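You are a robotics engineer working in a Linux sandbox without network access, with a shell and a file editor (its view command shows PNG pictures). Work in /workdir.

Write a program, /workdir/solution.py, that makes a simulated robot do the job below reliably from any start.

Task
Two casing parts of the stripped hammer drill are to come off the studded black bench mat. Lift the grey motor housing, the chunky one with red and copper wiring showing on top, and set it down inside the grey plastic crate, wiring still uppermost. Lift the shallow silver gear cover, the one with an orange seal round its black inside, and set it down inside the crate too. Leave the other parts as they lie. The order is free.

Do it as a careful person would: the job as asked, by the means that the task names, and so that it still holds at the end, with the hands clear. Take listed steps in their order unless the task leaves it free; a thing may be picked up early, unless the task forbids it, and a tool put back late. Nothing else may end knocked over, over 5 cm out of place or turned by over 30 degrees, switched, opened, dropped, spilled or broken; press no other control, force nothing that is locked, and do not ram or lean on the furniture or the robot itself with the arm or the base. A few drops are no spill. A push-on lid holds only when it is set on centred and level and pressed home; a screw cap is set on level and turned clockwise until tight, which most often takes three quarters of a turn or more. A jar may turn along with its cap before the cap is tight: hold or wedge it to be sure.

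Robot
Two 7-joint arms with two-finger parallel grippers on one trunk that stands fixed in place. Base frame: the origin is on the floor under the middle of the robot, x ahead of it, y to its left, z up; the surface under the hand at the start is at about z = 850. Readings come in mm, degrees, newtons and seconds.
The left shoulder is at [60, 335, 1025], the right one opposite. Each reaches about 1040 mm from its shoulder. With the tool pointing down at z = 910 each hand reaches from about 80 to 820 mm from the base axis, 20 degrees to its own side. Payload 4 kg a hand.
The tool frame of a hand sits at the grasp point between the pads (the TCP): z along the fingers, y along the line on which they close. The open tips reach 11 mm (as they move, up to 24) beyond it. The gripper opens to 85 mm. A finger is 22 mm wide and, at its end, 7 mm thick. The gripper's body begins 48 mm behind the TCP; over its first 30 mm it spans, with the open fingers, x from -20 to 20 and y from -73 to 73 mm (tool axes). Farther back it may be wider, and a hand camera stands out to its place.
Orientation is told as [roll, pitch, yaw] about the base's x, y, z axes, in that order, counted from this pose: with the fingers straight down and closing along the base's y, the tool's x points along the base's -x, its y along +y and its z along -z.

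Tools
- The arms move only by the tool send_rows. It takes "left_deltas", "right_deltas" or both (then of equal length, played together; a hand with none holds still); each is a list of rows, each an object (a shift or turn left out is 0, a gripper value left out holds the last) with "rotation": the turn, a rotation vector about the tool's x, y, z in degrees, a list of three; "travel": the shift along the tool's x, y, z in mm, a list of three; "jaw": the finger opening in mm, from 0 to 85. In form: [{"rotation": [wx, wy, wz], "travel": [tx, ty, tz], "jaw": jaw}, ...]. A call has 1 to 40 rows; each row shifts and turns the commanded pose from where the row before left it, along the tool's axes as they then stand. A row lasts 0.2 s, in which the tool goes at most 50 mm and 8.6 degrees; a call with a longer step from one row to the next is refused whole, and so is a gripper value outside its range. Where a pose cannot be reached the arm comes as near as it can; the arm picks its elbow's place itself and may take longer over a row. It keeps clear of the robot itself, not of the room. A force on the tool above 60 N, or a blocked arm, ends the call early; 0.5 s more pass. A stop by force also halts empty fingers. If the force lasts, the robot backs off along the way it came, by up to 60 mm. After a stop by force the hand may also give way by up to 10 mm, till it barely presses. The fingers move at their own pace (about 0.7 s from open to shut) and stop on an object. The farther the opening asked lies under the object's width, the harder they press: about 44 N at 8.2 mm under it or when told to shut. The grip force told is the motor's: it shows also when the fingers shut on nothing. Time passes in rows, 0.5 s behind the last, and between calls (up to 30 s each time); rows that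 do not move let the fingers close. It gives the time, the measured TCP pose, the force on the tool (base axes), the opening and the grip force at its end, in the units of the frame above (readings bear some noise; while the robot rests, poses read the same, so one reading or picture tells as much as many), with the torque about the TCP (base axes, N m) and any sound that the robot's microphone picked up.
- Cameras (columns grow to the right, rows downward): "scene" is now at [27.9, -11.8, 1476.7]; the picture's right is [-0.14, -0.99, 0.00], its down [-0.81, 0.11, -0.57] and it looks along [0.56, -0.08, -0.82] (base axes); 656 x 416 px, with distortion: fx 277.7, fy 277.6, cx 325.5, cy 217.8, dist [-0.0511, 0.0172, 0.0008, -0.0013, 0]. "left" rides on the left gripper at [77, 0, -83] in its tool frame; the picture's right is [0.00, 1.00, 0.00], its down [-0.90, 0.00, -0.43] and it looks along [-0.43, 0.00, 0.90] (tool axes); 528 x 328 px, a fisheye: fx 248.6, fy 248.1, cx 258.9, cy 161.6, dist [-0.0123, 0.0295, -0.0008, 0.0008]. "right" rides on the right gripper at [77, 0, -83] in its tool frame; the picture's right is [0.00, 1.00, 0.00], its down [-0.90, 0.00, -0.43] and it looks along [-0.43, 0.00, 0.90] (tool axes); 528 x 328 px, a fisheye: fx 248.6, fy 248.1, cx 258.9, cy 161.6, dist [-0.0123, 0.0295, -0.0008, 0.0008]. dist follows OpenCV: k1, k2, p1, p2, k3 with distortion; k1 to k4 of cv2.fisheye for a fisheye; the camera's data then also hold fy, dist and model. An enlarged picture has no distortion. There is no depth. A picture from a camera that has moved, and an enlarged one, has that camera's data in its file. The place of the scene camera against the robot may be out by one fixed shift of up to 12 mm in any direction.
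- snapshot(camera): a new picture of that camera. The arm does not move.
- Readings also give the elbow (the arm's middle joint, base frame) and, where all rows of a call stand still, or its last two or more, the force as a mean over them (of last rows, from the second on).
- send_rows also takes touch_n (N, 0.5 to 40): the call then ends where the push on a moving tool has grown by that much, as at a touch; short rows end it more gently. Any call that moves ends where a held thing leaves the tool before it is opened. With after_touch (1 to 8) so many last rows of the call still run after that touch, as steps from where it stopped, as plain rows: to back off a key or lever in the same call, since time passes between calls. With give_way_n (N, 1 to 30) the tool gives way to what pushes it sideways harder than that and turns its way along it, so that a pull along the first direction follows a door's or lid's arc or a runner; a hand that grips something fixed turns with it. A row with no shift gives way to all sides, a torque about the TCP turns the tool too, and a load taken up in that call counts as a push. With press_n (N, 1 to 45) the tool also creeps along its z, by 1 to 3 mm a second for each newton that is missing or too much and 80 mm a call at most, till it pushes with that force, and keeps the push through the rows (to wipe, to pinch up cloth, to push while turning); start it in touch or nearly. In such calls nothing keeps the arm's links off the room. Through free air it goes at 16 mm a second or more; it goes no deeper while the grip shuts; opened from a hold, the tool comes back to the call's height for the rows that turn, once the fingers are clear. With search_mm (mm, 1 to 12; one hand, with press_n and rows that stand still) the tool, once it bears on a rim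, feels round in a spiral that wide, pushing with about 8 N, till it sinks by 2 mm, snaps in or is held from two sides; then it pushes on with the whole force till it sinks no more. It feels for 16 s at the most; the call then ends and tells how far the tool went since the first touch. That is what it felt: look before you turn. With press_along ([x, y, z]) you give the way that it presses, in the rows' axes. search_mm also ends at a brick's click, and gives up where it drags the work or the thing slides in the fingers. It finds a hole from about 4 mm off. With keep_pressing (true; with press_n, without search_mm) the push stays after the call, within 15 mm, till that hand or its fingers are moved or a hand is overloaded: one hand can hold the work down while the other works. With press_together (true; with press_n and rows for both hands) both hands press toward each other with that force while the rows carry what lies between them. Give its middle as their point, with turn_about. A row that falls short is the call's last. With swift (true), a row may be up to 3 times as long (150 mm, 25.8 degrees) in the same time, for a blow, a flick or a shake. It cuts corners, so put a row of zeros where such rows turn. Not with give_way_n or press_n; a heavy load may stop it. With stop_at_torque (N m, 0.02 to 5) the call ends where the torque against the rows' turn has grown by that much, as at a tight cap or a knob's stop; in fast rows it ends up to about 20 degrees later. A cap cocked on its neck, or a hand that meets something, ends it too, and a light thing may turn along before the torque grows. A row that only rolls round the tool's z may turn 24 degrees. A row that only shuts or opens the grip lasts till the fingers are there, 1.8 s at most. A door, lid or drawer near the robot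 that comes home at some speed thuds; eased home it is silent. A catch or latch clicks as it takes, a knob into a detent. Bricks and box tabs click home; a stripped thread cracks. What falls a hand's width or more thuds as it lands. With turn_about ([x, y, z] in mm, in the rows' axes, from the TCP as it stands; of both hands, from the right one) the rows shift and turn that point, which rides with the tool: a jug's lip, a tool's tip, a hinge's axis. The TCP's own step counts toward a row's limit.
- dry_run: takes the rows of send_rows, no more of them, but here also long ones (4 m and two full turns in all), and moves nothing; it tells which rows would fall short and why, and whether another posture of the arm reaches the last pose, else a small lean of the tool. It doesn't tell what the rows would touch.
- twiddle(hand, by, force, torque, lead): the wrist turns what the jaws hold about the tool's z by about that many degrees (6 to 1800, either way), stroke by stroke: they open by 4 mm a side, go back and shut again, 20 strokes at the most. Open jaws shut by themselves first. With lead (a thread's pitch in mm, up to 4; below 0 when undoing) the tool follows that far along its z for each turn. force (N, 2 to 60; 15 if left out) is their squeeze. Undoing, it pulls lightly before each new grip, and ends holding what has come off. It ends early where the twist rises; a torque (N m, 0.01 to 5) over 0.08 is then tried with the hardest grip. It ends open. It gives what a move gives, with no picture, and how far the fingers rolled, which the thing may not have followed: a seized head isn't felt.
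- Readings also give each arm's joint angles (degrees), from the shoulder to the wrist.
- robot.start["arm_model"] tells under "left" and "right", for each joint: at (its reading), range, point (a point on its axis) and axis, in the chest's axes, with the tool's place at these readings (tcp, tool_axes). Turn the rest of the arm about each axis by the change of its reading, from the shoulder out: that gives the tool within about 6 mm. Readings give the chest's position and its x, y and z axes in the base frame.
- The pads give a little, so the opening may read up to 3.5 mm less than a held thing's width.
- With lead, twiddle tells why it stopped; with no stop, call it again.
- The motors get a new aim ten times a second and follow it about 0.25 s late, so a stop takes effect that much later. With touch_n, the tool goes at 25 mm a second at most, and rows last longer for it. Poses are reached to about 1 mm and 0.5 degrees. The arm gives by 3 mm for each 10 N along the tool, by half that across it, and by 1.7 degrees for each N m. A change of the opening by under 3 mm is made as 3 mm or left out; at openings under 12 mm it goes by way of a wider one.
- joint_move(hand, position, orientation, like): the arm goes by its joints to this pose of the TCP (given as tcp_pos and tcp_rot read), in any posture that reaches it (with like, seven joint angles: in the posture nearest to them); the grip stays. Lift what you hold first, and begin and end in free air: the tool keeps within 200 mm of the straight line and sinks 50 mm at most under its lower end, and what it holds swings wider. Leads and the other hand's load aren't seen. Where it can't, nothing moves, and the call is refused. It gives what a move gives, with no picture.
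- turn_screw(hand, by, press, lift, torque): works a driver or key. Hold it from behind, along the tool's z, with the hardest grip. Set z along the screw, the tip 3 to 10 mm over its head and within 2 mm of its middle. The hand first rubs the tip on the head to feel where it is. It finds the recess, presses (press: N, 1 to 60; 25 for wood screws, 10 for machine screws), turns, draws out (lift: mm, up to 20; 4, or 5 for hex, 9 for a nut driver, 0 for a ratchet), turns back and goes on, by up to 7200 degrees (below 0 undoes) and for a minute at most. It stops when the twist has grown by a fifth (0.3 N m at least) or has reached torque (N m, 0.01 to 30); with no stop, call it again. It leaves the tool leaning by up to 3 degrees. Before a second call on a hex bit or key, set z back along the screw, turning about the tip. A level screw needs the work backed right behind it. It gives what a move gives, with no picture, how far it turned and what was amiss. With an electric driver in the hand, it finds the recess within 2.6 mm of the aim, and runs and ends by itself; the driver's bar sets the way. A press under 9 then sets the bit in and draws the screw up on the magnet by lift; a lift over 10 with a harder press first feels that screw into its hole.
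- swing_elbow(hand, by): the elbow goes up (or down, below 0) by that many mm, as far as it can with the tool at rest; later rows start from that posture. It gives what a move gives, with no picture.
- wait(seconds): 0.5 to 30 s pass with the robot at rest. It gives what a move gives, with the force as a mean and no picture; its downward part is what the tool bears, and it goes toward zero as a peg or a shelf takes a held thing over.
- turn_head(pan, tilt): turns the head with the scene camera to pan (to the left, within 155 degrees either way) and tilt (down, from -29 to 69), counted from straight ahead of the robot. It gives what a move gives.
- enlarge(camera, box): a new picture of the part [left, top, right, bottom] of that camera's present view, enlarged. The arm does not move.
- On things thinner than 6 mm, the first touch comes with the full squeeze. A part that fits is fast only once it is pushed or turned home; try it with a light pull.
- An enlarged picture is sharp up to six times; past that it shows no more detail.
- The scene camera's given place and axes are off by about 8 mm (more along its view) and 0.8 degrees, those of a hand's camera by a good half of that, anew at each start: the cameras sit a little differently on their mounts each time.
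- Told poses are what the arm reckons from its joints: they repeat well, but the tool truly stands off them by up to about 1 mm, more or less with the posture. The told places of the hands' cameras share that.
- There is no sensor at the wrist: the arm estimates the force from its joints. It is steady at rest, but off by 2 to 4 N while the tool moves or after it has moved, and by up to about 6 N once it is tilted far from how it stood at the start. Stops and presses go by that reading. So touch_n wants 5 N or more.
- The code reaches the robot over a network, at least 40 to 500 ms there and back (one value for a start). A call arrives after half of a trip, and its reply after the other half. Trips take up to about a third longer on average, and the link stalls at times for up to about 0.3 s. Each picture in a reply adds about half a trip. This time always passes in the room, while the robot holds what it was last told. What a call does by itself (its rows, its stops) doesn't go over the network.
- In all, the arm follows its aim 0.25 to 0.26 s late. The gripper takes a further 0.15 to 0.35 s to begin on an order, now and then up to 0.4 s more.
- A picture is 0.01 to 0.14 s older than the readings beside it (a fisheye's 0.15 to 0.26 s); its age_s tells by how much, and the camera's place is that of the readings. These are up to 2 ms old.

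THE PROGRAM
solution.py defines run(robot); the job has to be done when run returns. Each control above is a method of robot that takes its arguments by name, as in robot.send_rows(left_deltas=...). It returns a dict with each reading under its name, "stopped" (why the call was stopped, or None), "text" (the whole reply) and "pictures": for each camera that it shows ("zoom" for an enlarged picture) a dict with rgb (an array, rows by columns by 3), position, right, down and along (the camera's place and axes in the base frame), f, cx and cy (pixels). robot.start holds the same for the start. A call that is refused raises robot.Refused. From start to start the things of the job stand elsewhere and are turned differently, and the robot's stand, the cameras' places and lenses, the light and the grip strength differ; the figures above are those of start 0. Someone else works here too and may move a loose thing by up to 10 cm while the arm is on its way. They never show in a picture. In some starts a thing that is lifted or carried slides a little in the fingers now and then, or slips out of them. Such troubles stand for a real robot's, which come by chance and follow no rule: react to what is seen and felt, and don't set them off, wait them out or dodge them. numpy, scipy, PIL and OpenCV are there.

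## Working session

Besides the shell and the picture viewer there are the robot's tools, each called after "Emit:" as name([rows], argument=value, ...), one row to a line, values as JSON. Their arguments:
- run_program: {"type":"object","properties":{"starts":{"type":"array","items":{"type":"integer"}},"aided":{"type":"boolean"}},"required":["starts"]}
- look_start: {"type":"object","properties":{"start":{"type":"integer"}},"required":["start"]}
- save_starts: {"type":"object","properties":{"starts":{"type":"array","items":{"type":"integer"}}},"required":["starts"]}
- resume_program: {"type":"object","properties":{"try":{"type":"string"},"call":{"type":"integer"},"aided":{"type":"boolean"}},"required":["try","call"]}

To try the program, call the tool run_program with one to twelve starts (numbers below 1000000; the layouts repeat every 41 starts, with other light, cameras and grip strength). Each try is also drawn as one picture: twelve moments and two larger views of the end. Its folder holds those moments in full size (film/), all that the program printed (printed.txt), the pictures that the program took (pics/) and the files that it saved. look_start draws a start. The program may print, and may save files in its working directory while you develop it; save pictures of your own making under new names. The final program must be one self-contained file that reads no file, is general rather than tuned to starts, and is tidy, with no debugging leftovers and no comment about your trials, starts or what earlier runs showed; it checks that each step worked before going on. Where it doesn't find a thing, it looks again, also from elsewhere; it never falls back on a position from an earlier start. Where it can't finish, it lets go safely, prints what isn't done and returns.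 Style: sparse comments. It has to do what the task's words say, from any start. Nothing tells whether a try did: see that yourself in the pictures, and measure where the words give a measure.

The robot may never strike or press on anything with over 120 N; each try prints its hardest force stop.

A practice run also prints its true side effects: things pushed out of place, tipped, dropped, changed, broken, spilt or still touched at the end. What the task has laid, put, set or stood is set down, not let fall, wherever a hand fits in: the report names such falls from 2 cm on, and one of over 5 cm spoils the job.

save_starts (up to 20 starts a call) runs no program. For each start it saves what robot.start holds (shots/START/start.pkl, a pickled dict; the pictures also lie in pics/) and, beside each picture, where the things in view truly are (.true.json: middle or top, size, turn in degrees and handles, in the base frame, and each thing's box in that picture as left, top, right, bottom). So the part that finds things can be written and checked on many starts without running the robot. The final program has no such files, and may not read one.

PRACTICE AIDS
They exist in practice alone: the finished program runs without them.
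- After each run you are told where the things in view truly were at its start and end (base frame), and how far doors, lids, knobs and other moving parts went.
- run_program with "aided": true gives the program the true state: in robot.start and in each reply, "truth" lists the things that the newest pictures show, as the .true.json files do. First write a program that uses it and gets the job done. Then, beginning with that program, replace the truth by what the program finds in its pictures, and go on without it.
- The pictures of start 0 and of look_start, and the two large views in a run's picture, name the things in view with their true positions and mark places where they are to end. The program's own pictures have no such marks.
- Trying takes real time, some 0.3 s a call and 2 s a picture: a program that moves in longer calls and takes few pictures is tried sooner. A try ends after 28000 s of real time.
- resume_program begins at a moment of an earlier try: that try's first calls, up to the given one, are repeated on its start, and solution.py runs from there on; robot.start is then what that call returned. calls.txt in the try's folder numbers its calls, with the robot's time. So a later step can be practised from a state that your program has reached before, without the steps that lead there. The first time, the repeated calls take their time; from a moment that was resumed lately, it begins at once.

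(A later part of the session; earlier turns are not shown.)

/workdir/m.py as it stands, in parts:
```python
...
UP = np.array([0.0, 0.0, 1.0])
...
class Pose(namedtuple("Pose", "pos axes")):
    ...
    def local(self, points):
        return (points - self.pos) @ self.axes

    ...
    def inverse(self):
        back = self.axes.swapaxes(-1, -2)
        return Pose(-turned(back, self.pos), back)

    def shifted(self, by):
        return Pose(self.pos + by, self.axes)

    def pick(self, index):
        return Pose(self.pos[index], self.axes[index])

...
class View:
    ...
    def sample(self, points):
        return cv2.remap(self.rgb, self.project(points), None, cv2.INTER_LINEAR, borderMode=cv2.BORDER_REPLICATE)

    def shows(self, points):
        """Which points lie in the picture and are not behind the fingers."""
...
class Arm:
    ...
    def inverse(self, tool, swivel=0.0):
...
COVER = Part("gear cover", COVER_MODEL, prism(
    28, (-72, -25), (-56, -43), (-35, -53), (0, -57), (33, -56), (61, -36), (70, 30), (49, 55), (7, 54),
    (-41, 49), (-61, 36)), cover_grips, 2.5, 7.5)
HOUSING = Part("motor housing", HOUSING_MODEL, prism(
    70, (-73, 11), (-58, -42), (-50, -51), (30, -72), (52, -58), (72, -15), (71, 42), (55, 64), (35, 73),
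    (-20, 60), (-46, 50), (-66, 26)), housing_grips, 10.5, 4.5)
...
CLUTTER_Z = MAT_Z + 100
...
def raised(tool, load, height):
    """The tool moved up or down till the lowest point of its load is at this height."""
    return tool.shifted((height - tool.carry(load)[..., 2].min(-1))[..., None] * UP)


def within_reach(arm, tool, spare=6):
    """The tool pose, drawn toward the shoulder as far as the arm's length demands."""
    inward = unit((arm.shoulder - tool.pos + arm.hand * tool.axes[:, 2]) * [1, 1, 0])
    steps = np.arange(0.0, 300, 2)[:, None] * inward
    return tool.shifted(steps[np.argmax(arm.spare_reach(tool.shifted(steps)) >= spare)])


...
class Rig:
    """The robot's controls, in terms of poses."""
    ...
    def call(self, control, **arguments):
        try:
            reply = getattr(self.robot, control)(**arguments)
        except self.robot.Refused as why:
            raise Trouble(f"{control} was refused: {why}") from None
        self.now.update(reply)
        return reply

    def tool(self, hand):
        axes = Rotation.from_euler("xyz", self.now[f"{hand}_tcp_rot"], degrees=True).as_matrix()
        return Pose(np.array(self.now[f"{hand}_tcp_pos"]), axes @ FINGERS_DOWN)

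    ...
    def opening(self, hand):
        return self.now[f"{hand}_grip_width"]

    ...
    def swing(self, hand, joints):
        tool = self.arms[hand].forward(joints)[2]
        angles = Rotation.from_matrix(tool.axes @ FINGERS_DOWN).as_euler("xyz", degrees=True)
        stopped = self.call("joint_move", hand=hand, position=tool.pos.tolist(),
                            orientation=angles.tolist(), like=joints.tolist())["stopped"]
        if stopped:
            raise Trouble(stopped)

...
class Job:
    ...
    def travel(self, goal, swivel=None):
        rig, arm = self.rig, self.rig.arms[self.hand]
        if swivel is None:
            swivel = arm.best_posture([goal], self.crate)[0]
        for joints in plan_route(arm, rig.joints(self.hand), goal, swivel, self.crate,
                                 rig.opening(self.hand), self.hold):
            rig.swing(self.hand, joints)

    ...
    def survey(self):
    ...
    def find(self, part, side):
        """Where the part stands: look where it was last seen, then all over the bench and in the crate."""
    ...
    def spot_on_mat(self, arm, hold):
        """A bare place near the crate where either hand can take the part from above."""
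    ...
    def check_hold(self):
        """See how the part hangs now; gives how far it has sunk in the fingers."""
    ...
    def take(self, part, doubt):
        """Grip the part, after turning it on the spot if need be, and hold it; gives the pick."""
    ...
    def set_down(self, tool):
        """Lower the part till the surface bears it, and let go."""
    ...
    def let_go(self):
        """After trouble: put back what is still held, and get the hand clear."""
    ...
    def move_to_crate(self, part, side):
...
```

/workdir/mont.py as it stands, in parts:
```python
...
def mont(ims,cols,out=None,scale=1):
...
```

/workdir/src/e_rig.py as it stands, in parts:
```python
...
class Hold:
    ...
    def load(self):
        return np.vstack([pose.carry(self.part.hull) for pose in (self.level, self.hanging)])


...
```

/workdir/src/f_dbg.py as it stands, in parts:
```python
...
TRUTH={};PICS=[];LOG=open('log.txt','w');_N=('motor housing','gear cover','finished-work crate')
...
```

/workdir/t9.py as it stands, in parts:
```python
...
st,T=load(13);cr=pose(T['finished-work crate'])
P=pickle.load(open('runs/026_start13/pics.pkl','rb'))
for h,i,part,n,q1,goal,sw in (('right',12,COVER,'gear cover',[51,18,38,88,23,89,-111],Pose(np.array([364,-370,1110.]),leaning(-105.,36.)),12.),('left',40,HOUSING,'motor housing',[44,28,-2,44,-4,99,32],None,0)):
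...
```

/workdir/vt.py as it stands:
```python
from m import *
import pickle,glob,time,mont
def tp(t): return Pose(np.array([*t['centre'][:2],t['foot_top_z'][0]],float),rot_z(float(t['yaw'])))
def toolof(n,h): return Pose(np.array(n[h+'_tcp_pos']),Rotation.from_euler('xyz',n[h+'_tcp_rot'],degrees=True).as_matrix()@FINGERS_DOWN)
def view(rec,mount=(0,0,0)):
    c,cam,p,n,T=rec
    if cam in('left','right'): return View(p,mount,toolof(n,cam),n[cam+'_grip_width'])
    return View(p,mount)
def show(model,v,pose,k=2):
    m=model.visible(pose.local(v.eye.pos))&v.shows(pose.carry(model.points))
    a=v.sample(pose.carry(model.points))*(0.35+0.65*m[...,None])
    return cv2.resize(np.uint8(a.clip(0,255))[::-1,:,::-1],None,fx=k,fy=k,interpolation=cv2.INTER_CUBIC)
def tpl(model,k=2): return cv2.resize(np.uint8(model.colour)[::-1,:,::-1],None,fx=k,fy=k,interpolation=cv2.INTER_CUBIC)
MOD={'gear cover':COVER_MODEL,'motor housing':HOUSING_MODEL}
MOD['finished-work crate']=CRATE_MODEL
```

```bash
cd /workdir; cat > hl.py <<'E'
# hold history: truth of the held part in the tool frame at each check
from vt import *
import sys,re
for d in sys.argv[1:]:
    P=pickle.load(open(f'runs/{d}/pics.pkl','rb'));L=open(f'runs/{d}/log.txt').read().split('\n');print('==',d)
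    line='';last=None;h=None;mv=''
    for k,l in enumerate(L):
        m=re.match(r'([\d.]+) (send_rows|joint_move) (\w+) (\[.*?\]) .* w ([\d.]+) ([\d.]+)',l)
        if m:
            h=m[3];pos=np.array(eval(m[4]));w,f=float(m[5]),float(m[6])
            if last is not None: mv+=f" {m[2][0]}{np.linalg.norm(pos-last):.0f}"
            last=pos
            if 'left the tool' in l: line+=mv+f' LOST z{pos[2]:.0f}';mv=''
            if not(f>8 and w>2):
                if line.count('|')>1 or 'LOST' in line: print(line+mv)
                line='';mv=''
        m=re.match(r'([\d.]+) pic (\d+) (left|right)',l)
        if m and f>8 and w>2:
            r=P[int(m[2])];n='gear cover' if w<20 else 'motor housing';t=r[4][n];T=toolof(r[3],h)
            if not line: line=f'{m[1]} {n[:5]} {h[0]} N{f:.0f} tilt{180-T.tilt:.0f}';mv='';z0=T.pos[2]-t['centre'][2]
            est=re.match(r'   check_hold (.*)',L[k+2])
            line+=mv+f" |{T.pos[2]-t['centre'][2]-z0:.0f},{t['tilt']}d,w{w}"+(f"({est[1]})" if est else '');mv=''
E
python hl.py 025_start0 025_start3 026_start0 026_start2 026_start8 026_start13 026_start24
```

```text
== 025_start0
120.4 gear  r N43 tilt34 |0,0d,w6.1 s41 |5,8d,w5.3(4.2) s82 |4,7d,w5.3(3.0) j324 j265 LOST z1109
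== 025_start3
83.8 gear  r N33 tilt24 |0,0d,w6.0 s42 |4,8d,w5.2(4.2) s88 |5,8d,w5.2(4.4) j191 j164 j148 |13,15d,w5.2(4.4) s88 LOST z1025
177.5 motor l N33 tilt26 |0,0d,w52.8 s42 |2,9d,w52.8(1.1) s81 |1,10d,w52.8(0.7) j482 |1,10d,w52.8(1.1) s106 LOST z964
240.3 motor r N34 tilt10 |0,0d,w52.8 s42 |1,7d,w52.8(0.8) s110 LOST z1096
274.8 motor r N33 tilt10 |0,0d,w52.8 s42 |1,8d,w52.8(0.6) s156 |0,8d,w52.8(0.2) j265 |7,11d,w52.5(6.6) s158 s37 s0
== 026_start0
122.6 gear  r N42 tilt34 |0,0d,w6.1 s75 LOST z968
155.6 gear  r N43 tilt36 |0,0d,w5.7 s116 |8,9d,w5.3(8.7) s75 s37 s1
187.3 gear  r N43 tilt36 |0,0d,w6.1 s116 |4,7d,w5.3(4.4) j329 j278 |4,7d,w5.3(5.6) s155 s33 s1
276.6 motor l N43 tilt40 |0,0d,w52.8 s117 |1,9d,w52.8(0.6) j248 j213 |8,11d,w52.1(6.1) s69 s25 s1
337.1 motor r N43 tilt10 |0,0d,w52.8 s64 LOST z1007
360.2 motor r N43 tilt10 |0,0d,w52.8 s56 LOST z1000
383.3 motor r N42 tilt14 |0,0d,w52.8 s187 |1,7d,w52.8(1.7) j252 |1,7d,w52.8(1.4) s153 s33 s0
== 026_start2
88.8 gear  l N42 tilt22 |0,0d,w5.9 s120 |5,8d,w5.2(5.1) j198 j126 j125 j151 |9,10d,w5.2(9.9) s154 s36 s0
153.1 motor l N42 tilt26 |0,0d,w52.9 s117 |1,9d,w52.9(1.6) j236 j202 |11,12d,w51.4(10.5) s70 s22 s1
215.1 motor r N44 tilt10 |0,0d,w52.9 s117 |1,7d,w52.9(0.8) j152 j104 j109 |1,8d,w52.9(0.8) s153 s39 s1
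== 026_start8
272.7 gear  r N24 tilt40 |0,0d,w6.1 s119 |4,9d,w5.1(5.5) j231 j205 j191 |9,9d,w5.1(7.7) s152 s36 s2
357.5 motor l N25 tilt54 |0,0d,w52.4 s117 |2,13d,w52.1(0.6) j189 j99 j95 j90 j189 |2,14d,w52.1(1.2) s72 s28 s0
407.6 motor l N24 tilt10 |0,0d,w52.8 s187 |1,13d,w52.8(-0.6) j280 |2,14d,w52.8(0.1) s154 s39 s1
== 026_start13
98.4 gear  r N20 tilt36 |0,0d,w6.1 s119 |5,9d,w5.1(-5.5) j472 LOST z1106
302.9 motor l N21 tilt54 |0,0d,w52.4 s57 LOST z999
340.9 motor l N21 tilt54 |0,0d,w52.4 s113 |1,15d,w52.0(0.9) j168 j143 j144 |3,14d,w51.7(1.7) s72 s26 s1
385.7 motor l N20 tilt10 |0,0d,w52.7 s187 |2,15d,w52.7(-1.1) j148 LOST z1186
== 026_start24
151.5 gear  r N30 tilt46 |0,0d,w5.9 s121 |5,8d,w5.3(4.4) j432 |4,8d,w5.3(3.9) s154 s39 s1
244.6 motor l N30 tilt54 |0,0d,w52.4 s116 |1,16d,w52.1(0.2) j191 j100 j93 j90 j189 |2,15d,w52.1(0.4) s74 s27 s1
318.7 motor r N31 tilt10 |0,0d,w52.7 s186 |1,14d,w52.7(0.5) j166 j145 |2,14d,w52.7(0.8) s153 s39 s1
```

```bash
cd /workdir; grep -n -E " (98\.4|104\.7|385\.7|391\.6|391\.[7-9]|105\.[0-9]) s" runs/026_start13/calls.txt; awk '$2>384 && $2<397' runs/026_start13/calls.txt;  awk '$2>97 && $2<112' runs/026_start13/calls.txt; ls runs/026_start13/pics | wc -l; for r in 020_start13 020_start7 020_start2 020_start42 021_start3 021_start14; do echo == $r; grep -v "^[0-9.]* \(send\|joint\)" runs/$r/printed.txt | cut -c1-260 | head -12; done
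```

```text
38:38 98.4 s send_rows
40:40 104.7 s send_rows
128:128 385.7 s send_rows
130:130 391.6 s send_rows
131:131 391.8 s snapshot
128 385.7 s send_rows
129 385.9 s snapshot
130 391.6 s send_rows
131 391.8 s snapshot
132 395.2 s joint_move
133 396.6 s send_rows
134 396.8 s snapshot
37 97.1 s send_rows
38 98.4 s send_rows
39 98.6 s snapshot
40 104.7 s send_rows
41 104.9 s snapshot
42 110.4 s joint_move
162
== 020_start13
tilt 50 touch [-5.1  9.1 70.4] [-3.1  8.  71.1] 52.4 20.8 [-4.4, -5.0, 5.1]
1329 [(36, 29.5, 18, 52.0), (730, 31.1, 16, 52.0), (1131, 36.3, 14, 50.7)]
== 020_start7
tilt 40.0 touch [-5.1  9.2 71.8] [-3.6  8.9 71.9] 52.8 36.7 [-0.2, -1.8, 5.2]
lost in lift 0.0
tilt 40.0 touch [-4.2  8.5 72. ] [-3.7  8.9 72. ] 53.3 36.6 [1.3, -2.8, 6.2]
1332 [(36, 29.3, 14, 52.8), (1130, 34.3, 15, 52.0)]
== 020_start2
tilt 28.0 touch [-4.7  9.6 72.2] [-3.6  9.1 72.6] 53.3 42.1 [0.3, 0.2, 4.3]
lost in lift 0.0
tilt 28.0 touch [-4.9  9.3 72.6] [-4.   9.3 72.3] 52.9 43.2 [-1.7, 1.5, 4.6]
130 [(36, 30.4, 10, 52.9), (130, 132.9, 0, 38.9)]
== 020_start42
tilt 50 touch [-4.8  9.5 72.1] [-2.9  8.2 71.9] 52.5 33.7 [0.4, 0.5, 3.7]
1331 [(36, 29.8, 13, 52.5)]
== 021_start3
left margin 48  ([[-60.0, 8.2, 13.1], [-47.1, 8.2, 23.9]], 16.8) ([[-54.9, 7.7, 17.5], [-51.4, 7.7, 20.4]], 4.5) moved [2. 5. 1.] 4 1 31.4
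   681 [(0, 4, -44, 61, 1, 4.5), (476, 4, -30, 75, 15, 4.0)]
wtop margin 41  ([[30.3, 31.0, 24.3], [31.2, 42.9, 24.3]], 12.0) ([[31.8, 34.1, 24.0], [32.2, 40.6, 24.0]], 6.5) moved [0. 0. 0.] -1 0 33.9
   35 [(0, -30, 39, 16, 0, 6.5), (35, -48, 38, 44, 0, 0.0)]
== 021_start14
top margin 40 touch ([[20.5, 48.5, 6.9], [20.4, 27.3, 24.5]], 27.5) ([[20.9, 46.3, 10.2], [20.9, 31.8, 22.1]], 18.8) moved [1. 0. 0.] -1 0 36.1
   680 [(0, 21, -31, 49, 0, 18.8), (271, 19, -33, 51, 6, 18.5), (680, 18, -34, 52, 9, 18.5)]
wright margin 41 touch ([[47.7, -4.8, 31.3], [60.1, -6.0, 31.4]], 12.5) ([[54.5, -3.8, 32.4], [54.5, -3.8, 32.4]], 0.0) moved [0. 1. 0.] 0 0 26.8
   35 [(0, -8, 54, 39, 0, 0.0), (35, -26, 53, 69, 0, 0.0)]
```

```bash
cd /workdir; cat > src/f_exp.py <<'E'
import pickle
def run(robot):
    st=pickle.load(open('/workdir/shots/13/start.pkl','rb'))
    robot.start={**st,**robot.start,'arm_model':st['arm_model']}
    rig=Rig(robot)
    h='left' if rig.now['left_grip_force']>8 else 'right';n='motor housing' if rig.opening(h)>20 else 'gear cover';arm=rig.arms[h]
    def rel(tag):
        r=rig.call('snapshot',camera=h);t=[t for t in r['truth'] if t['name']==n][0];T=rig.tool(h)
        print(tag,r['time_s'],T.local(np.array(t['centre'],float)).round().astype(int).tolist(),t['tilt'],rig.opening(h),rig.now[h+'_grip_force'],end=' | ')
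    rel('0');rig.call('wait',seconds=10);rel('w')
    a=rig.tool(h);b=a.shifted(np.array([-120.,30,20]));sw=0
    try:
        for k in range(6):
            rig.line(h,(b,a)[k%2],step=15);rel('r')
        for k in range(6):
            rig.swing(h,arm.inverse((b,a)[k%2],0));rel('j')
    except Trouble as e: print(e,rig.tool(h).pos);rel('lost')
E
cat m.py src/f_exp.py > solution.py
```

```text
(no output)
```

Emit:
resume_program(try="026_start13", call=131, aided=true)

```text
start 13: the program crashed; ended at 392 s after 1 calls; force stops 0; side effects: gear cover tipped; motor housing is still touched; gear cover was dropped, not set down; gear cover was let fall 18 cm into its place; picture: runs/027_start13/film.png
truly, at the start (base frame, mm): motor housing middle [872.0, 136.0, 894.0], turned -90.0 degrees; parts crate top [366.0, -290.0, 862.0], turned 88.0 degrees; gear cover middle [921.0, -174.0, 865.0], turned 86.0 degrees; finished-work crate middle [366.0, -290.0, 935.0], turned 88.0 degrees; small digital scale tare button middle [439.0, 585.0, 759.0], slid to -0.0 (shut 0.0, open 2.0); hammer cord middle [630.0, 376.0, 862.0]; hammer gear case middle [670.0, -44.0, 894.0], turned -67.0 degrees; crank gear in the case middle [614.0, 56.0, 917.0], turned to -0.0 degrees (shut 0.0, open 360.0); small digital scale middle [525.0, 640.0, 749.0], turned -90.0 degrees
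truly, at the end (base frame, mm): motor housing middle [450.0, 55.0, 1079.0], turned -157.0 degrees; parts crate top [366.0, -290.0, 862.0], turned 88.0 degrees; gear cover middle [339.0, -340.0, 876.0], turned 155.0 degrees; crank gear in the case middle [614.0, 56.0, 917.0], turned to -0.0 degrees (shut 0.0, open 360.0); hammer gear case middle [670.0, -44.0, 894.0], turned -67.0 degrees; hammer plug middle [587.0, 215.0, 866.0], turned -60.0 degrees; hammer armature middle [696.0, 109.0, 893.0], turned to -0.0 degrees (shut 0.0, open 360.0); scorched armature middle [370.0, -900.0, 871.0], turned -90.0 degrees; grease brush middle [295.0, -920.0, 858.0], turned -90.0 degrees; face gear middle [455.0, -710.0, 857.0], turned -90.0 degrees; new armature middle [445.0, -900.0, 871.0], turned -90.0 degrees; finished-work crate middle [366.0, -290.0, 935.0], turned 88.0 degrees; flange screw middle [792.0, -6.0, 856.0], turned 94.0 degrees; ball bearing started in its seat middle [575.0, -750.0, 872.0], slid to 0.0 (shut 0.0, open 6.0)
truly, parts that move: small digital scale tare button slides from 0 (shut) to 2 (open) mm: -0 at the start, -0 to -0 on the way, -0 at the end; crank gear in the case turns from 0 (shut) to 360 (open) degrees: -0 at the start, -0 to -0 on the way, -0 at the end; ball bearing started in its seat slides from 0 (shut) to 6 (open) mm: 0 at the start, 0 to 0 on the way, 0 at the end; hammer armature turns from 0 (shut) to 360 (open) degrees: -0 at the start, -0 to -0 on the way, -0 at the end; bit case lid turns from 0 (shut) to 170 (open) degrees: -0 at the start, -0 to -0 on the way, -0 at the end; press ram slides from 0 (shut) to 32 (open) mm: 0 at the start, 0 to 0 on the way, 0 at the end; press lever turns from 0 (shut) to 140 (open) degrees: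 -0 at the start, -0 to -0 on the way, -0 at the end
Traceback (most recent call last):
  File "solution.py", line 1074, in run
    rel('0');rig.call('wait',seconds=10);rel('w')
    ~~~^^^^^
  File "solution.py", line 1073, in rel
    print(tag,r['time_s'],T.local(np.array(t['centre'],float)).round().astype(int).tolist(),t['tilt'],rig.opening(h),rig.now[h+'_grip_force'],end=' | ')
              ~^^^^^^^^^^
KeyError: 'time_s'
```

Emit:
resume_program(try="026_start13", call=41, aided=true)

```text
start 13: the program crashed; ended at 105 s after 1 calls; force stops 0; side effects: gear cover is still touched; picture: runs/028_start13/film.png
truly, at the start (base frame, mm): motor housing middle [872.0, 136.0, 894.0], turned -90.0 degrees; parts crate top [366.0, -290.0, 862.0], turned 88.0 degrees; gear cover middle [921.0, -174.0, 865.0], turned 86.0 degrees; finished-work crate middle [366.0, -290.0, 935.0], turned 88.0 degrees; small digital scale tare button middle [439.0, 585.0, 759.0], slid to -0.0 (shut 0.0, open 2.0); hammer cord middle [630.0, 376.0, 862.0]; hammer gear case middle [670.0, -44.0, 894.0], turned -67.0 degrees; crank gear in the case middle [614.0, 56.0, 917.0], turned to -0.0 degrees (shut 0.0, open 360.0); small digital scale middle [525.0, 640.0, 749.0], turned -90.0 degrees
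truly, at the end (base frame, mm): motor housing middle [872.0, 136.0, 894.0], turned -90.0 degrees; parts crate top [366.0, -290.0, 862.0], turned 88.0 degrees; gear cover middle [900.0, -184.0, 978.0], turned 102.0 degrees; 160 mm driver bit middle [935.0, 2.0, 853.0], turned 87.0 degrees; motor cover middle [925.0, -13.0, 873.0], turned -90.0 degrees; bit case lid middle [969.0, -420.0, 870.0], turned to -0.0 degrees (shut 0.0, open 170.0); green bit case middle [970.0, -420.0, 858.0], turned 94.0 degrees; shift lever middle [1122.0, -241.0, 861.0], turned -90.0 degrees; blue screw tray middle [1122.0, -241.0, 865.0], turned -76.0 degrees; flange screw middle [841.0, 36.0, 856.0], turned -150.0 degrees; thin 185 mm driver bit middle [1004.0, 29.0, 853.0], turned 111.0 degrees; hammer gear case middle [670.0, -44.0, 894.0], turned -67.0 degrees; flat steel drift middle [1035.0, 66.0, 853.0], turned -62.0 degrees; nail brush middle [935.0, -540.0, 867.0], turned 0.0 degrees; 150 mm driver bit middle [998.0, 95.0, 853.0], turned -75.0 degrees; hammer armature middle [696.0, 109.0, 893.0], turned to -0.0 degrees (shut 0.0, open 360.0)
truly, parts that move: small digital scale tare button slides from 0 (shut) to 2 (open) mm: -0 at the start, -0 to -0 on the way, -0 at the end; crank gear in the case turns from 0 (shut) to 360 (open) degrees: -0 at the start, -0 to -0 on the way, -0 at the end; ball bearing started in its seat slides from 0 (shut) to 6 (open) mm: 0 at the start, 0 to 0 on the way, 0 at the end; hammer armature turns from 0 (shut) to 360 (open) degrees: -0 at the start, -0 to -0 on the way, -0 at the end; bit case lid turns from 0 (shut) to 170 (open) degrees: -0 at the start, -0 to -0 on the way, -0 at the end
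Traceback (most recent call last):
  File "solution.py", line 1074, in run
    rel('0');rig.call('wait',seconds=10);rel('w')
    ~~~^^^^^
  File "solution.py", line 1073, in rel
    print(tag,r['time_s'],T.local(np.array(t['centre'],float)).round().astype(int).tolist(),t['tilt'],rig.opening(h),rig.now[h+'_grip_force'],end=' | ')
              ~^^^^^^^^^^
KeyError: 'time_s'
```

```bash
cd /workdir; sed -i "s/print(tag,r\['time_s'\],/print(tag,rig.now['time_s'],/" src/f_exp.py; cat m.py src/f_exp.py > solution.py
```

```text
(no output)
```

Emit:
resume_program(try="026_start13", call=131, aided=true)

```text
start 13: the program ran to its end; ended at 414 s after 11 calls; force stops 0; side effects: gear cover tipped; gear cover was dropped, not set down; gear cover was let fall 18 cm into its place; picture: runs/029_start13/film.png
truly, at the start (base frame, mm): motor housing middle [872.0, 136.0, 894.0], turned -90.0 degrees; parts crate top [366.0, -290.0, 862.0], turned 88.0 degrees; gear cover middle [921.0, -174.0, 865.0], turned 86.0 degrees; finished-work crate middle [366.0, -290.0, 935.0], turned 88.0 degrees; small digital scale tare button middle [439.0, 585.0, 759.0], slid to -0.0 (shut 0.0, open 2.0); hammer cord middle [630.0, 376.0, 862.0]; hammer gear case middle [670.0, -44.0, 894.0], turned -67.0 degrees; crank gear in the case middle [614.0, 56.0, 917.0], turned to -0.0 degrees (shut 0.0, open 360.0); small digital scale middle [525.0, 640.0, 749.0], turned -90.0 degrees
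truly, at the end (base frame, mm): motor housing middle [415.0, 29.0, 894.0], turned -169.0 degrees; parts crate top [366.0, -290.0, 862.0], turned 88.0 degrees; gear cover middle [339.0, -340.0, 876.0], turned 155.0 degrees; crank gear in the case middle [614.0, 56.0, 917.0], turned to -0.0 degrees (shut 0.0, open 360.0); hammer gear case middle [670.0, -44.0, 894.0], turned -67.0 degrees; hammer plug middle [587.0, 215.0, 866.0], turned -60.0 degrees; hammer armature middle [696.0, 109.0, 893.0], turned to -0.0 degrees (shut 0.0, open 360.0); scorched armature middle [370.0, -900.0, 871.0], turned -90.0 degrees; grease brush middle [295.0, -920.0, 858.0], turned -90.0 degrees; face gear middle [455.0, -710.0, 857.0], turned -90.0 degrees; new armature middle [445.0, -900.0, 871.0], turned -90.0 degrees; finished-work crate middle [366.0, -290.0, 935.0], turned 88.0 degrees; ball bearing started in its seat middle [575.0, -750.0, 872.0], slid to 0.0 (shut 0.0, open 6.0)
truly, parts that move: small digital scale tare button slides from 0 (shut) to 2 (open) mm: -0 at the start, -0 to -0 on the way, -0 at the end; crank gear in the case turns from 0 (shut) to 360 (open) degrees: -0 at the start, -0 to -0 on the way, -0 at the end; hammer armature turns from 0 (shut) to 360 (open) degrees: -0 at the start, -0 to -0 on the way, -0 at the end; ball bearing started in its seat slides from 0 (shut) to 6 (open) mm: 0 at the start, 0 to 0 on the way, 0 at the end
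0 391.8 [-11, 4, 50] 15 52.7 20.5 | w 402.8 [-11, 4, 50] 15 52.7 20.3 | r 405.6 [-11, 4, 51] 15 52.7 20.3 | r 408.6 [-12, 3, 50] 15 52.7 20.3 | r 411.4 [-11, 3, 51] 15 52.7 19.9 | stopped in row 8 (left hand): the held thing left the tool; the commanded pose is now the measured one [ 428.5   60.7 1134. ]
lost 413.8 [-17, 25, 241] 0 16.0 1.8 |
```

Emit:
resume_program(try="026_start13", call=41, aided=true)

```text
start 13: the program ran to its end; ended at 140 s after 19 calls; force stops 0; side effects: gear cover was dropped, not set down; gear cover was let fall 8 cm into its place; picture: runs/030_start13/film.png
truly, at the start (base frame, mm): motor housing middle [872.0, 136.0, 894.0], turned -90.0 degrees; parts crate top [366.0, -290.0, 862.0], turned 88.0 degrees; gear cover middle [921.0, -174.0, 865.0], turned 86.0 degrees; finished-work crate middle [366.0, -290.0, 935.0], turned 88.0 degrees; small digital scale tare button middle [439.0, 585.0, 759.0], slid to -0.0 (shut 0.0, open 2.0); hammer cord middle [630.0, 376.0, 862.0]; hammer gear case middle [670.0, -44.0, 894.0], turned -67.0 degrees; crank gear in the case middle [614.0, 56.0, 917.0], turned to -0.0 degrees (shut 0.0, open 360.0); small digital scale middle [525.0, 640.0, 749.0], turned -90.0 degrees
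truly, at the end (base frame, mm): motor housing middle [872.0, 136.0, 894.0], turned -90.0 degrees; parts crate top [366.0, -290.0, 862.0], turned 88.0 degrees; gear cover middle [878.0, -257.0, 865.0], turned 110.0 degrees; flange screw middle [817.0, -37.0, 856.0], turned 178.0 degrees; 160 mm driver bit middle [935.0, 2.0, 853.0], turned 87.0 degrees; motor cover middle [925.0, -13.0, 873.0], turned -90.0 degrees; bit case lid middle [969.0, -420.0, 870.0], turned to -0.0 degrees (shut 0.0, open 170.0); flange screw middle [792.0, -6.0, 856.0], turned 94.0 degrees; green bit case middle [970.0, -420.0, 858.0], turned 94.0 degrees; shift lever middle [1122.0, -241.0, 861.0], turned -90.0 degrees; blue screw tray middle [1122.0, -241.0, 865.0], turned -76.0 degrees; flange screw middle [841.0, 36.0, 856.0], turned -150.0 degrees; thin 185 mm driver bit middle [1004.0, 29.0, 853.0], turned 111.0 degrees; hammer gear case middle [670.0, -44.0, 894.0], turned -67.0 degrees; flat steel drift middle [1035.0, 66.0, 853.0], turned -62.0 degrees; nail brush middle [935.0, -540.0, 867.0], turned 0.0 degrees
truly, parts that move: small digital scale tare button slides from 0 (shut) to 2 (open) mm: -0 at the start, -0 to -0 on the way, -0 at the end; crank gear in the case turns from 0 (shut) to 360 (open) degrees: -0 at the start, -0 to -0 on the way, -0 at the end; bit case lid turns from 0 (shut) to 170 (open) degrees: -0 at the start, -0 to -0 on the way, -0 at the end; hammer armature turns from 0 (shut) to 360 (open) degrees: -0 at the start, -0 to -0 on the way, -0 at the end
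0 104.9 [-16, -30, 29] 9 5.1 19.3 | w 116.0 [-16, -30, 29] 9 5.1 19.3 | r 118.7 [-15, -30, 29] 9 5.1 19.6 | r 121.5 [-18, -29, 33] 12 5.1 19.0 | r 124.3 [-17, -30, 33] 12 5.1 19.2 | r 127.1 [-19, -29, 34] 12 5.1 20.0 | r 129.9 [-18, -30, 32] 12 5.1 19.1 | r 132.8 [-19, -29, 33] 12 5.1 19.4 | j 136.6 [-19, -29, 34] 13 5.1 19.2 | stopped (right hand): the held thing left the tool; the commanded pose is now the measured one [ 886.  -210.  1013.5]
lost 139.8 [-80, 47, 125] 0 0.0 16.0 |
```

```bash
cd /workdir; cat > src/f_exp.py <<'E'
def run(robot):
    for t in robot.start.get('truth') or []: TRUTH[t['name']]=t
    job=Job(robot);rig=job.rig;job.survey();OUT=open('exp.txt','w')
    for part,side in((COVER,'right'),(HOUSING,'left')):
        n=part.name
        try:
            for sess in range(10):
                try:
                    job.find(part,side);pick=job.take(part,0);hold=job.hold;h=job.hand;arm=pick.arm
                    def rel():
                        rig.call('snapshot',camera=h);t=TRUTH[n];T=rig.tool(h)
                        return T.pos[2]-t['centre'][2],t['tilt']
                    z0=rel()[0];mode='lift';dist=0;hist=[]
                    rig.line(h,within_reach(arm,hold.home.shifted(40*UP),2),within_reach(arm,raised(hold.home,hold.load,CLUTTER_Z+20),15),step=12)
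                    job.check_hold();z,t=rel();hist=[(0,round(z-z0),t)]
                    half=job.spot_on_mat(arm,hold)
                    if hold.home.pos[0]>600:
                        mode='stage';job.travel(half.above,half.swivel);z,t=rel();hist.append((450,round(z-z0),t));job.set_down(half.tool)
                    else:
                        mode=('rowsH','jointH','rowsV')[sess%3]
                        a=rig.tool(h);dy=100. if a.pos[1]<100 else -100.
                        b=a.shifted(np.array([0,0,100.]) if mode=='rowsV' else np.array([0,dy,0]))
                        for k in range(12):
                            if mode=='jointH': rig.swing(h,arm.inverse((b,a)[k%2],0.))
                            else: rig.line(h,(b,a)[k%2],step=15)
                            dist+=100;z,t=rel()
                            if abs(z-z0-hist[-1][1])>2: hist.append((dist,round(z-z0),t))
                        job.set_down(hold.home)
                    print(n[:5],mode,'N',round(rig.now[h+'_grip_force']),'tilt',pick.tilt,dist,hist,file=OUT,flush=True)
                except Trouble as e:
                    if job.hold: print(n[:5],mode,'tilt',pick.tilt,dist,hist,'LOST' if 'left the' in str(e) or 'slipped' in str(e) else str(e)[:50],rig.tool(h).pos.round(),file=OUT,flush=True)
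                    else: print(n[:5],e,file=OUT,flush=True)
                    job.let_go()
            if part is COVER: job.move_to_crate(part,side)
        except Lost as e: print(e,TRUTH[n],file=OUT,flush=True)
E
cat m.py src/f_dbg.py src/f_exp.py > solution.py
```

```text
(no output)
```

Emit:
run_program(starts=[13,3,2], aided=true)

```text
start 13: the program ran to its end; ended at 1117 s after 452 calls; force stops 0; side effects: motor housing tipped; motor housing was dropped, not set down; motor housing was let fall 25 cm into its place; picture: runs/031_start13/film.png
truly, at the start (base frame, mm): motor housing middle [872.0, 136.0, 894.0], turned -90.0 degrees; parts crate top [366.0, -290.0, 862.0], turned 88.0 degrees; gear cover middle [921.0, -174.0, 865.0], turned 86.0 degrees; finished-work crate middle [366.0, -290.0, 935.0], turned 88.0 degrees; small digital scale tare button middle [439.0, 585.0, 759.0], slid to -0.0 (shut 0.0, open 2.0); hammer cord middle [630.0, 376.0, 862.0]; hammer gear case middle [670.0, -44.0, 894.0], turned -67.0 degrees; crank gear in the case middle [614.0, 56.0, 917.0], turned to -0.0 degrees (shut 0.0, open 360.0); small digital scale middle [525.0, 640.0, 749.0], turned -90.0 degrees
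truly, at the end (base frame, mm): motor housing middle [480.0, 88.0, 899.0], turned -139.0 degrees; parts crate top [366.0, -293.0, 862.0], turned 88.0 degrees; gear cover middle [391.0, -383.0, 877.0], turned 8.0 degrees; finished-work crate middle [366.0, -293.0, 935.0], turned 88.0 degrees
truly, parts that move: small digital scale tare button slides from 0 (shut) to 2 (open) mm: -0 at the start, -0 to -0 on the way, -0 at the end; crank gear in the case turns from 0 (shut) to 360 (open) degrees: -0 at the start, -0 to -0 on the way, -0 at the end; ball bearing started in its seat slides from 0 (shut) to 6 (open) mm: 0 at the start, 0 to 0 on the way, 0 at the end; hammer armature turns from 0 (shut) to 360 (open) degrees: -0 at the start, -0.1 to -0 on the way, -0.1 at the end; bit case lid turns from 0 (shut) to 170 (open) degrees: -0 at the start, -0 to -0 on the way, -0 at the end; sander switch slides from 0 (shut) to 7 (open) mm: 0 at the start, 0 to 0 on the way, 0 at the end; press ram slides from 0 (shut) to 32 (open) mm: 0 at the start, 0 to 0 on the way, 0 at the end; press lever turns from 0 (shut) to 140 (open) degrees: -0 at the start, -0 to -0 on the way, -0 at the end

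start 3: the program ran to its end; ended at 1026 s after 603 calls; force stops 0; side effects: motor housing was dropped, not set down; motor housing was let fall 12 cm into its place; picture: runs/031_start3/film.png
truly, at the start (base frame, mm): motor housing middle [772.0, 186.0, 894.0], turned -90.0 degrees; parts crate top [340.0, -330.0, 862.0], turned -90.0 degrees; gear cover middle [790.0, -147.0, 865.0], turned 29.0 degrees; hammer cord middle [530.0, 426.0, 862.0]; finished-work crate middle [340.0, -330.0, 935.0], turned -90.0 degrees; press ram middle [640.0, -620.0, 1042.0], slid to 0.0 (shut 0.0, open 32.0); cord clamp middle [604.0, 381.0, 853.0], turned -90.0 degrees; 27 mm case screw middle [652.0, 345.0, 854.0], turned 81.0 degrees; wired suppressor middle [715.0, 395.0, 857.0], turned -90.0 degrees; hammer plug middle [487.0, 266.0, 866.0], turned -60.0 degrees; oval bearing flange middle [689.0, 359.0, 856.0], turned -90.0 degrees; small digital scale tare button middle [339.0, 635.0, 759.0], slid to -0.0 (shut 0.0, open 2.0); small digital scale middle [425.0, 690.0, 749.0], turned -90.0 degrees; hammer rear handle middle [778.0, 484.0, 879.0], turned -90.0 degrees; face gear middle [355.0, -660.0, 857.0], turned -90.0 degrees; hammer trigger middle [793.0, 443.0, 883.0], slid to -0.0 (shut 0.0, open 5.0)
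truly, at the end (base frame, mm): motor housing middle [473.0, -41.0, 894.0], turned -132.0 degrees; parts crate top [340.0, -331.0, 862.0], turned -90.0 degrees; gear cover middle [374.0, -421.0, 877.0], turned 10.0 degrees; crank gear in the case middle [514.0, 104.0, 917.0], turned to 0.1 degrees (shut 0.0, open 360.0); hammer gear case middle [574.0, 6.0, 894.0], turned -64.0 degrees; hammer armature middle [594.0, 160.0, 893.0], turned to 0.5 degrees (shut 0.0, open 360.0); wire snap ring middle [669.0, -86.0, 851.0], turned -90.0 degrees; flange screw middle [692.0, 44.0, 856.0], turned 94.0 degrees; flange screw middle [717.0, 13.0, 856.0], turned 178.0 degrees; hammer plug middle [487.0, 266.0, 866.0], turned -60.0 degrees; flange screw middle [741.0, 86.0, 856.0], turned -150.0 degrees; finished-work crate middle [340.0, -331.0, 935.0], turned -90.0 degrees; 160 mm driver bit middle [835.0, 52.0, 853.0], turned 87.0 degrees; long hex bolt middle [668.0, 284.0, 856.0], turned -116.0 degrees; motor cover middle [825.0, 37.0, 873.0], turned -90.0 degrees; ribbed clamp block middle [709.0, 277.0, 858.0], turned -90.0 degrees
truly, parts that move: press ram slides from 0 (shut) to 32 (open) mm: 0 at the start, 0 to 0 on the way, 0 at the end; small digital scale tare button slides from 0 (shut) to 2 (open) mm: -0 at the start, -0 to -0 on the way, -0 at the end; hammer trigger slides from 0 (shut) to 5 (open) mm: -0 at the start, -0 to -0 on the way, -0 at the end; ball bearing started in its seat slides from 0 (shut) to 6 (open) mm: 0 at the start, 0 to 0 on the way, 0 at the end; fuse test key slides from 0 (shut) to 2 (open) mm: -0 at the start, -0 to -0 on the way, -0 at the end; press lever turns from 0 (shut) to 140 (open) degrees: -0 at the start, -0 to -0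 on the way, -0 at the end; crank gear in the case turns from 0 (shut) to 360 (open) degrees: -0 at the start, -0 to 0.1 on the way, 0.1 at the end; bit case lid turns from 0 (shut) to 170 (open) degrees: -0 at the start, -0 to -0 on the way, -0 at the end
gear cover: stopped in row 6 (right hand): the held thing left the tool; the commanded pose is now the measured one

start 2: the program ran to its end; ended at 848 s after 450 calls; force stops 0; side effects: motor housing tipped; motor housing was dropped, not set down; motor housing was let fall 14 cm into its place; picture: runs/031_start2/film.png
truly, at the start (base frame, mm): motor housing middle [772.0, 236.0, 894.0], turned -90.0 degrees; parts crate top [409.0, -325.0, 862.0], turned 178.0 degrees; gear cover middle [778.0, -46.0, 865.0], turned -90.0 degrees; hammer cord middle [530.0, 476.0, 862.0]; finished-work crate middle [409.0, -325.0, 935.0], turned 178.0 degrees; cord clamp middle [604.0, 430.0, 853.0], turned -90.0 degrees; hammer plug middle [487.0, 315.0, 866.0], turned -60.0 degrees; small digital scale tare button middle [339.0, 685.0, 759.0], slid to -0.0 (shut 0.0, open 2.0); 27 mm case screw middle [652.0, 395.0, 854.0], turned 81.0 degrees; small digital scale middle [425.0, 740.0, 749.0], turned -90.0 degrees; oval bearing flange middle [689.0, 409.0, 856.0], turned -90.0 degrees; wired suppressor middle [715.0, 445.0, 857.0], turned -90.0 degrees; hammer rear handle middle [778.0, 534.0, 879.0], turned -90.0 degrees; long hex bolt middle [668.0, 333.0, 856.0], turned -116.0 degrees; hammer trigger middle [793.0, 493.0, 883.0], slid to -0.0 (shut 0.0, open 5.0); rubber grommet middle [744.0, 414.0, 857.0], turned -62.0 degrees
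truly, at the end (base frame, mm): motor housing middle [663.0, 72.0, 922.0], turned -79.0 degrees; parts crate top [409.0, -325.0, 862.0], turned 178.0 degrees; gear cover middle [466.0, 55.0, 865.0], turned -115.0 degrees; finished-work crate middle [409.0, -325.0, 935.0], turned 178.0 degrees; press ram middle [640.0, -570.0, 1042.0], slid to 0.0 (shut 0.0, open 32.0); press lever middle [707.0, -620.0, 1176.0], turned to -0.0 degrees (shut 0.0, open 140.0)
truly, parts that move: small digital scale tare button slides from 0 (shut) to 2 (open) mm: -0 at the start, -0 to -0 on the way, -0 at the end; hammer trigger slides from 0 (shut) to 5 (open) mm: -0 at the start, -0 to -0 on the way, -0 at the end; press ram slides from 0 (shut) to 32 (open) mm: 0 at the start, 0 to 0 on the way, 0 at the end; fuse test key slides from 0 (shut) to 2 (open) mm: -0 at the start, -0 to -0 on the way, -0 at the end; ball bearing started in its seat slides from 0 (shut) to 6 (open) mm: 0 at the start, 0 to 0 on the way, 0 at the end; press lever turns from 0 (shut) to 140 (open) degrees: -0 at the start, -0 to -0 on the way, -0 at the end; bit case lid turns from 0 (shut) to 170 (open) degrees: -0 at the start, -0 to -0 on the way, -0 at the end; crank gear in the case turns from 0 (shut) to 360 (open) degrees: -0 at the start, -0 to -0 on the way, 0 at the end
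gear cover: the fingers did not seat on the gear cover
gear cover: the fingers did not seat on the gear cover
gear cover: the fingers did not seat on the gear cover
gear cover: the fingers did not seat on the gear cover
gear cover: the fingers did not seat on the gear cover
gear cover: the fingers did not seat on the gear cover
gear cover: the fingers did not seat on the gear cover
gear cover: the fingers did not seat on the gear cover
gear cover: the fingers did not seat on the gear cover
gear cover: the fingers did not seat on the gear cover
gear cover: the fingers did not seat on the gear cover
gear cover: the fingers did not seat on the gear cover
```

```bash
cd /workdir; for d in runs/031_*; do echo $d; cat $d/exp.txt | cut -c1-200; done
```

```text
runs/031_start13
gear  stage N 0 tilt 36.0 0 [(0, 5, 9), (450, 4, 9)]
gear  lift tilt 10.0 0 [] LOST [451.  49. 948.]
gear  rowsV tilt 10.0 500 [(0, 6, 10), (400, 14, 20)] LOST [ 452.   41. 1066.]
gear  lift tilt 10.0 0 [] LOST [463.  17. 977.]
gear  jointH N 0 tilt 20.0 1200 [(0, 6, 10)]
gear  lift tilt 20.0 0 [] LOST [473. -20. 973.]
gear  rowsH N 0 tilt 20.0 1200 [(0, 6, 10), (800, 10, 13), (1200, 14, 20)]
gear  lift tilt 20.0 0 [] LOST [ 487.  -40. 1010.]
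gear  rowsV tilt 38.0 300 [(0, 8, 31), (300, 17, 36)] LOST [ 518.  -54. 1051.]
gear  the gear cover would not turn
motor stage tilt 54.0 0 [(0, 2, 15)] LOST [ 585.   73. 1246.]
the motor housing is nowhere to be seen upright {'name': 'motor housing', 'centre': [480.0, 88.0, 899.0], 'size': [144.0, 144.0, 88.0], 'yaw': -139.0, 'tilt': 118, 'foot_top_z': [810.0, 988.0]}
runs/031_start2
gear  stage N 0 tilt 22.0 0 [(0, 3, 7), (450, 4, 7)]
gear  lift tilt 10.0 0 [] LOST [452.  16. 974.]
gear  rowsV N 0 tilt 10.0 1200 [(0, 5, 7), (600, 7, 10), (900, 13, 15), (1000, 17, 22)]
gear  rowsH N 0 tilt 10.0 1200 [(0, 5, 8), (600, 9, 11), (800, 12, 14)]
gear  lift tilt 10.0 0 [] LOST [469.  35. 969.]
gear  lift tilt 10.0 0 [] LOST [486.  50. 946.]
gear  lift tilt 10.0 0 [] LOST [489.  56. 978.]
gear  the fingers did not seat on the gear cover
gear  the fingers did not seat on the gear cover
gear  the fingers did not seat on the gear cover
motor lift tilt 26.0 0 [] LOST [ 779.  240. 1003.]
motor lift tilt 30.0 0 [] LOST [ 791.  237. 1016.]
motor stage tilt 32.0 0 [(0, 1, 9), (450, 3, 10)] something is in the way of the motor housing [ 427.    3. 1162.]
the motor housing is nowhere to be seen upright {'name': 'motor housing', 'centre': [663.0, 72.0, 922.0], 'size': [144.0, 144.0, 88.0], 'yaw': -79.0, 'tilt': 45, 'foot_top_z': [835.0, 1009.0]}
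runs/031_start3
gear  stage tilt 20.0 0 [(0, 5, 8), (450, 4, 8)] LOST [308.  33. 933.]
gear  lift tilt 10.0 0 [] LOST [302.  34. 990.]
gear  rowsV tilt 10.0 500 [(0, 4, 7)] LOST [ 296.   35. 1054.]
gear  rowsH tilt 10.0 100 [(0, 5, 8)] LOST [ 289.   82. 1012.]
gear  jointH tilt 10.0 100 [(0, 4, 8)] LOST [ 284.  104. 1008.]
gear  lift tilt 14.0 0 [] LOST [279.  84. 978.]
gear  rowsH tilt 10.0 0 [(0, 4, 8)] LOST [ 272.  184. 1010.]
gear  jointH tilt 14.0 800 [(0, 4, 8), (800, 6, 10)] LOST [ 267.   94. 1012.]
gear  rowsV N 0 tilt 10.0 1200 [(0, 5, 8)]
gear  rowsH N 0 tilt 10.0 1200 [(0, 5, 8), (900, 9, 12)]
motor lift tilt 26.0 0 [] LOST [ 779.  190. 1062.]
motor stage tilt 34.0 0 [(0, 1, 10)] LOST [ 402.   25. 1127.]
motor lift tilt 10.0 0 [] LOST [458.   6. 996.]
motor rowsH tilt 10.0 1000 [(0, 1, 8), (100, 5, 12), (300, 12, 13)] LOST [ 461.   29. 1062.]
motor jointH N 0 tilt 10.0 1200 [(0, 2, 8), (100, 4, 10), (200, 9, 11)]
motor stopped in row 1 (right hand): the held thing left the tool; the commanded pose is now the measured one
motor rowsH tilt 10.0 1200 [(0, 1, 8), (100, 10, 11), (1100, 14, 12)] something is in the way of the motor housing [ 470.  -14. 1158.]
motor lift tilt 10.0 0 [] LOST [468.  -8. 995.]
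motor rowsV N 0 tilt 10.0 1200 [(0, 0, 8), (600, 7, 11)]
motor lift tilt 10.0 0 [] LOST [ 481.  -35. 1062.]
```

```bash
cd /workdir; for r in 020_start44 020_start45 020_start47 020_start49 022_start24 022_start45 022_start47 022_start8 023_start13 023_start45 023_start47; do echo == $r; grep -v "^[0-9.]* \(send\|joint\)" runs/$r/printed.txt | grep -o "lost in lift\|[0-9]* \[([0-9].*" | cut -c1-150 | head -8; done
cat > t10.py <<'E'
from vt import *
P=pickle.load(open('runs/026_start13/pics.pkl','rb'))
ims=[]
for i in (20,19):
    v=view(P[i][:5]);x,y=np.mgrid[1050:250:-1.,500:-500:-1.];pts=np.dstack([x,y,x*0+860])
    a=np.uint8(v.sample(pts)*v.shows(pts)[...,None])[...,::-1].copy()
    for k in range(300,1050,100): cv2.putText(a,str(k),(0,1050-k),0,.5,(0,255,255));cv2.line(a,(30,1050-k),(45,1050-k),(0,255,255))
    for k in range(-400,500,100): cv2.putText(a,str(k),(500-k,790),0,.5,(0,255,255));cv2.line(a,(500-k,760),(500-k,775),(0,255,255))
    ims.append(a)
mont.mont(ims,2,'v/a.png',0.95)
E
python t10.py
```

```text
== 020_start44
1329 [(36, 29.9, 12, 53.2), (530, 30.1, 14, 52.9)]
== 020_start45
830 [(36, 29.1, 12, 52.7), (130, 32.2, 13, 52.1), (830, 121.7, 35, 1.2)]
== 020_start47
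1330 [(36, 30.2, 12, 52.8), (130, 33.1, 12, 51.5), (429, 39.7, 11, 50.6), (1030, 39.0, 12, 49.9), (1330, 42.5, 14, 48.0)]
== 020_start49
lost in lift
1325 [(36, 29.3, 8, 52.4)]
== 022_start24
== 022_start45
35 [(0, -3, 33, 30, 0, 5.6), (35, -15, 28, 63, 0, 0.0)]
1149 [(0, -2, 33, 30, 0, 5.6), (35, -4, 31, 36, 10, 5.3), (933, -5, 29, 40, 14, 5.3)]
== 022_start47
1143 [(0, -30, 40, 19, 1, 6.1), (35, -35, 37, 25, 11, 5.1), (497, -37, 36, 27, 14, 4.8)]
== 022_start8
1159 [(0, -16, -31, 22, 0, 5.5), (35, -17, -31, 26, 8, 5.1)]
== 023_start13
 [(40, 66, 0, 0.0)]
 [(40, 33, 9, 5.1), (738, 38, 12, 5.1), (1059, 48, 24, 4.1), (1139, 69, 0, 0.0)]
 [(40, 34, 9, 5.1), (155, 58, 16, 0.0)]
 [(40, 42, 23, 5.4), (516, 48, 29, 5.1), (1007, 82, 14, 0.0)]
 [(40, 67, 19, 0.0)]
 [(40, 39, 26, 6.1), (1227, 46, 39, 6.1)]
== 023_start45
 [(40, 34, 9, 5.3), (461, 36, 10, 5.3), (539, 39, 13, 5.3), (698, 43, 19, 5.3), (778, 47, 27, 5.3), (941, 68, 0, 0.0)]
 [(40, 34, 9, 5.3), (391, 37, 12, 5.3), (471, 40, 15, 5.6), (949, 40, 17, 5.6)]
 [(40, 34, 9, 5.3), (123, 36, 11, 5.3), (181, 40, 17, 5.6), (396, 45, 24, 5.6), (661, 46, 27, 5.6), (798, 48, 30, 5.6), (857, 47, 26, 5.3), (938, 76, 
 [(40, 34, 9, 5.3), (46, 36, 11, 5.3), (286, 38, 12, 5.3), (364, 36, 11, 5.3), (444, 41, 16, 5.3), (1400, 45, 22, 5.3)]
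 [(40, 34, 9, 5.3), (362, 37, 12, 5.3), (847, 38, 14, 5.6)]
 [(40, 33, 9, 5.3), (731, 34, 11, 5.3)]
== 023_start47
 [(40, 37, 8, 5.8), (511, 38, 10, 5.1), (830, 41, 13, 4.8)]
```

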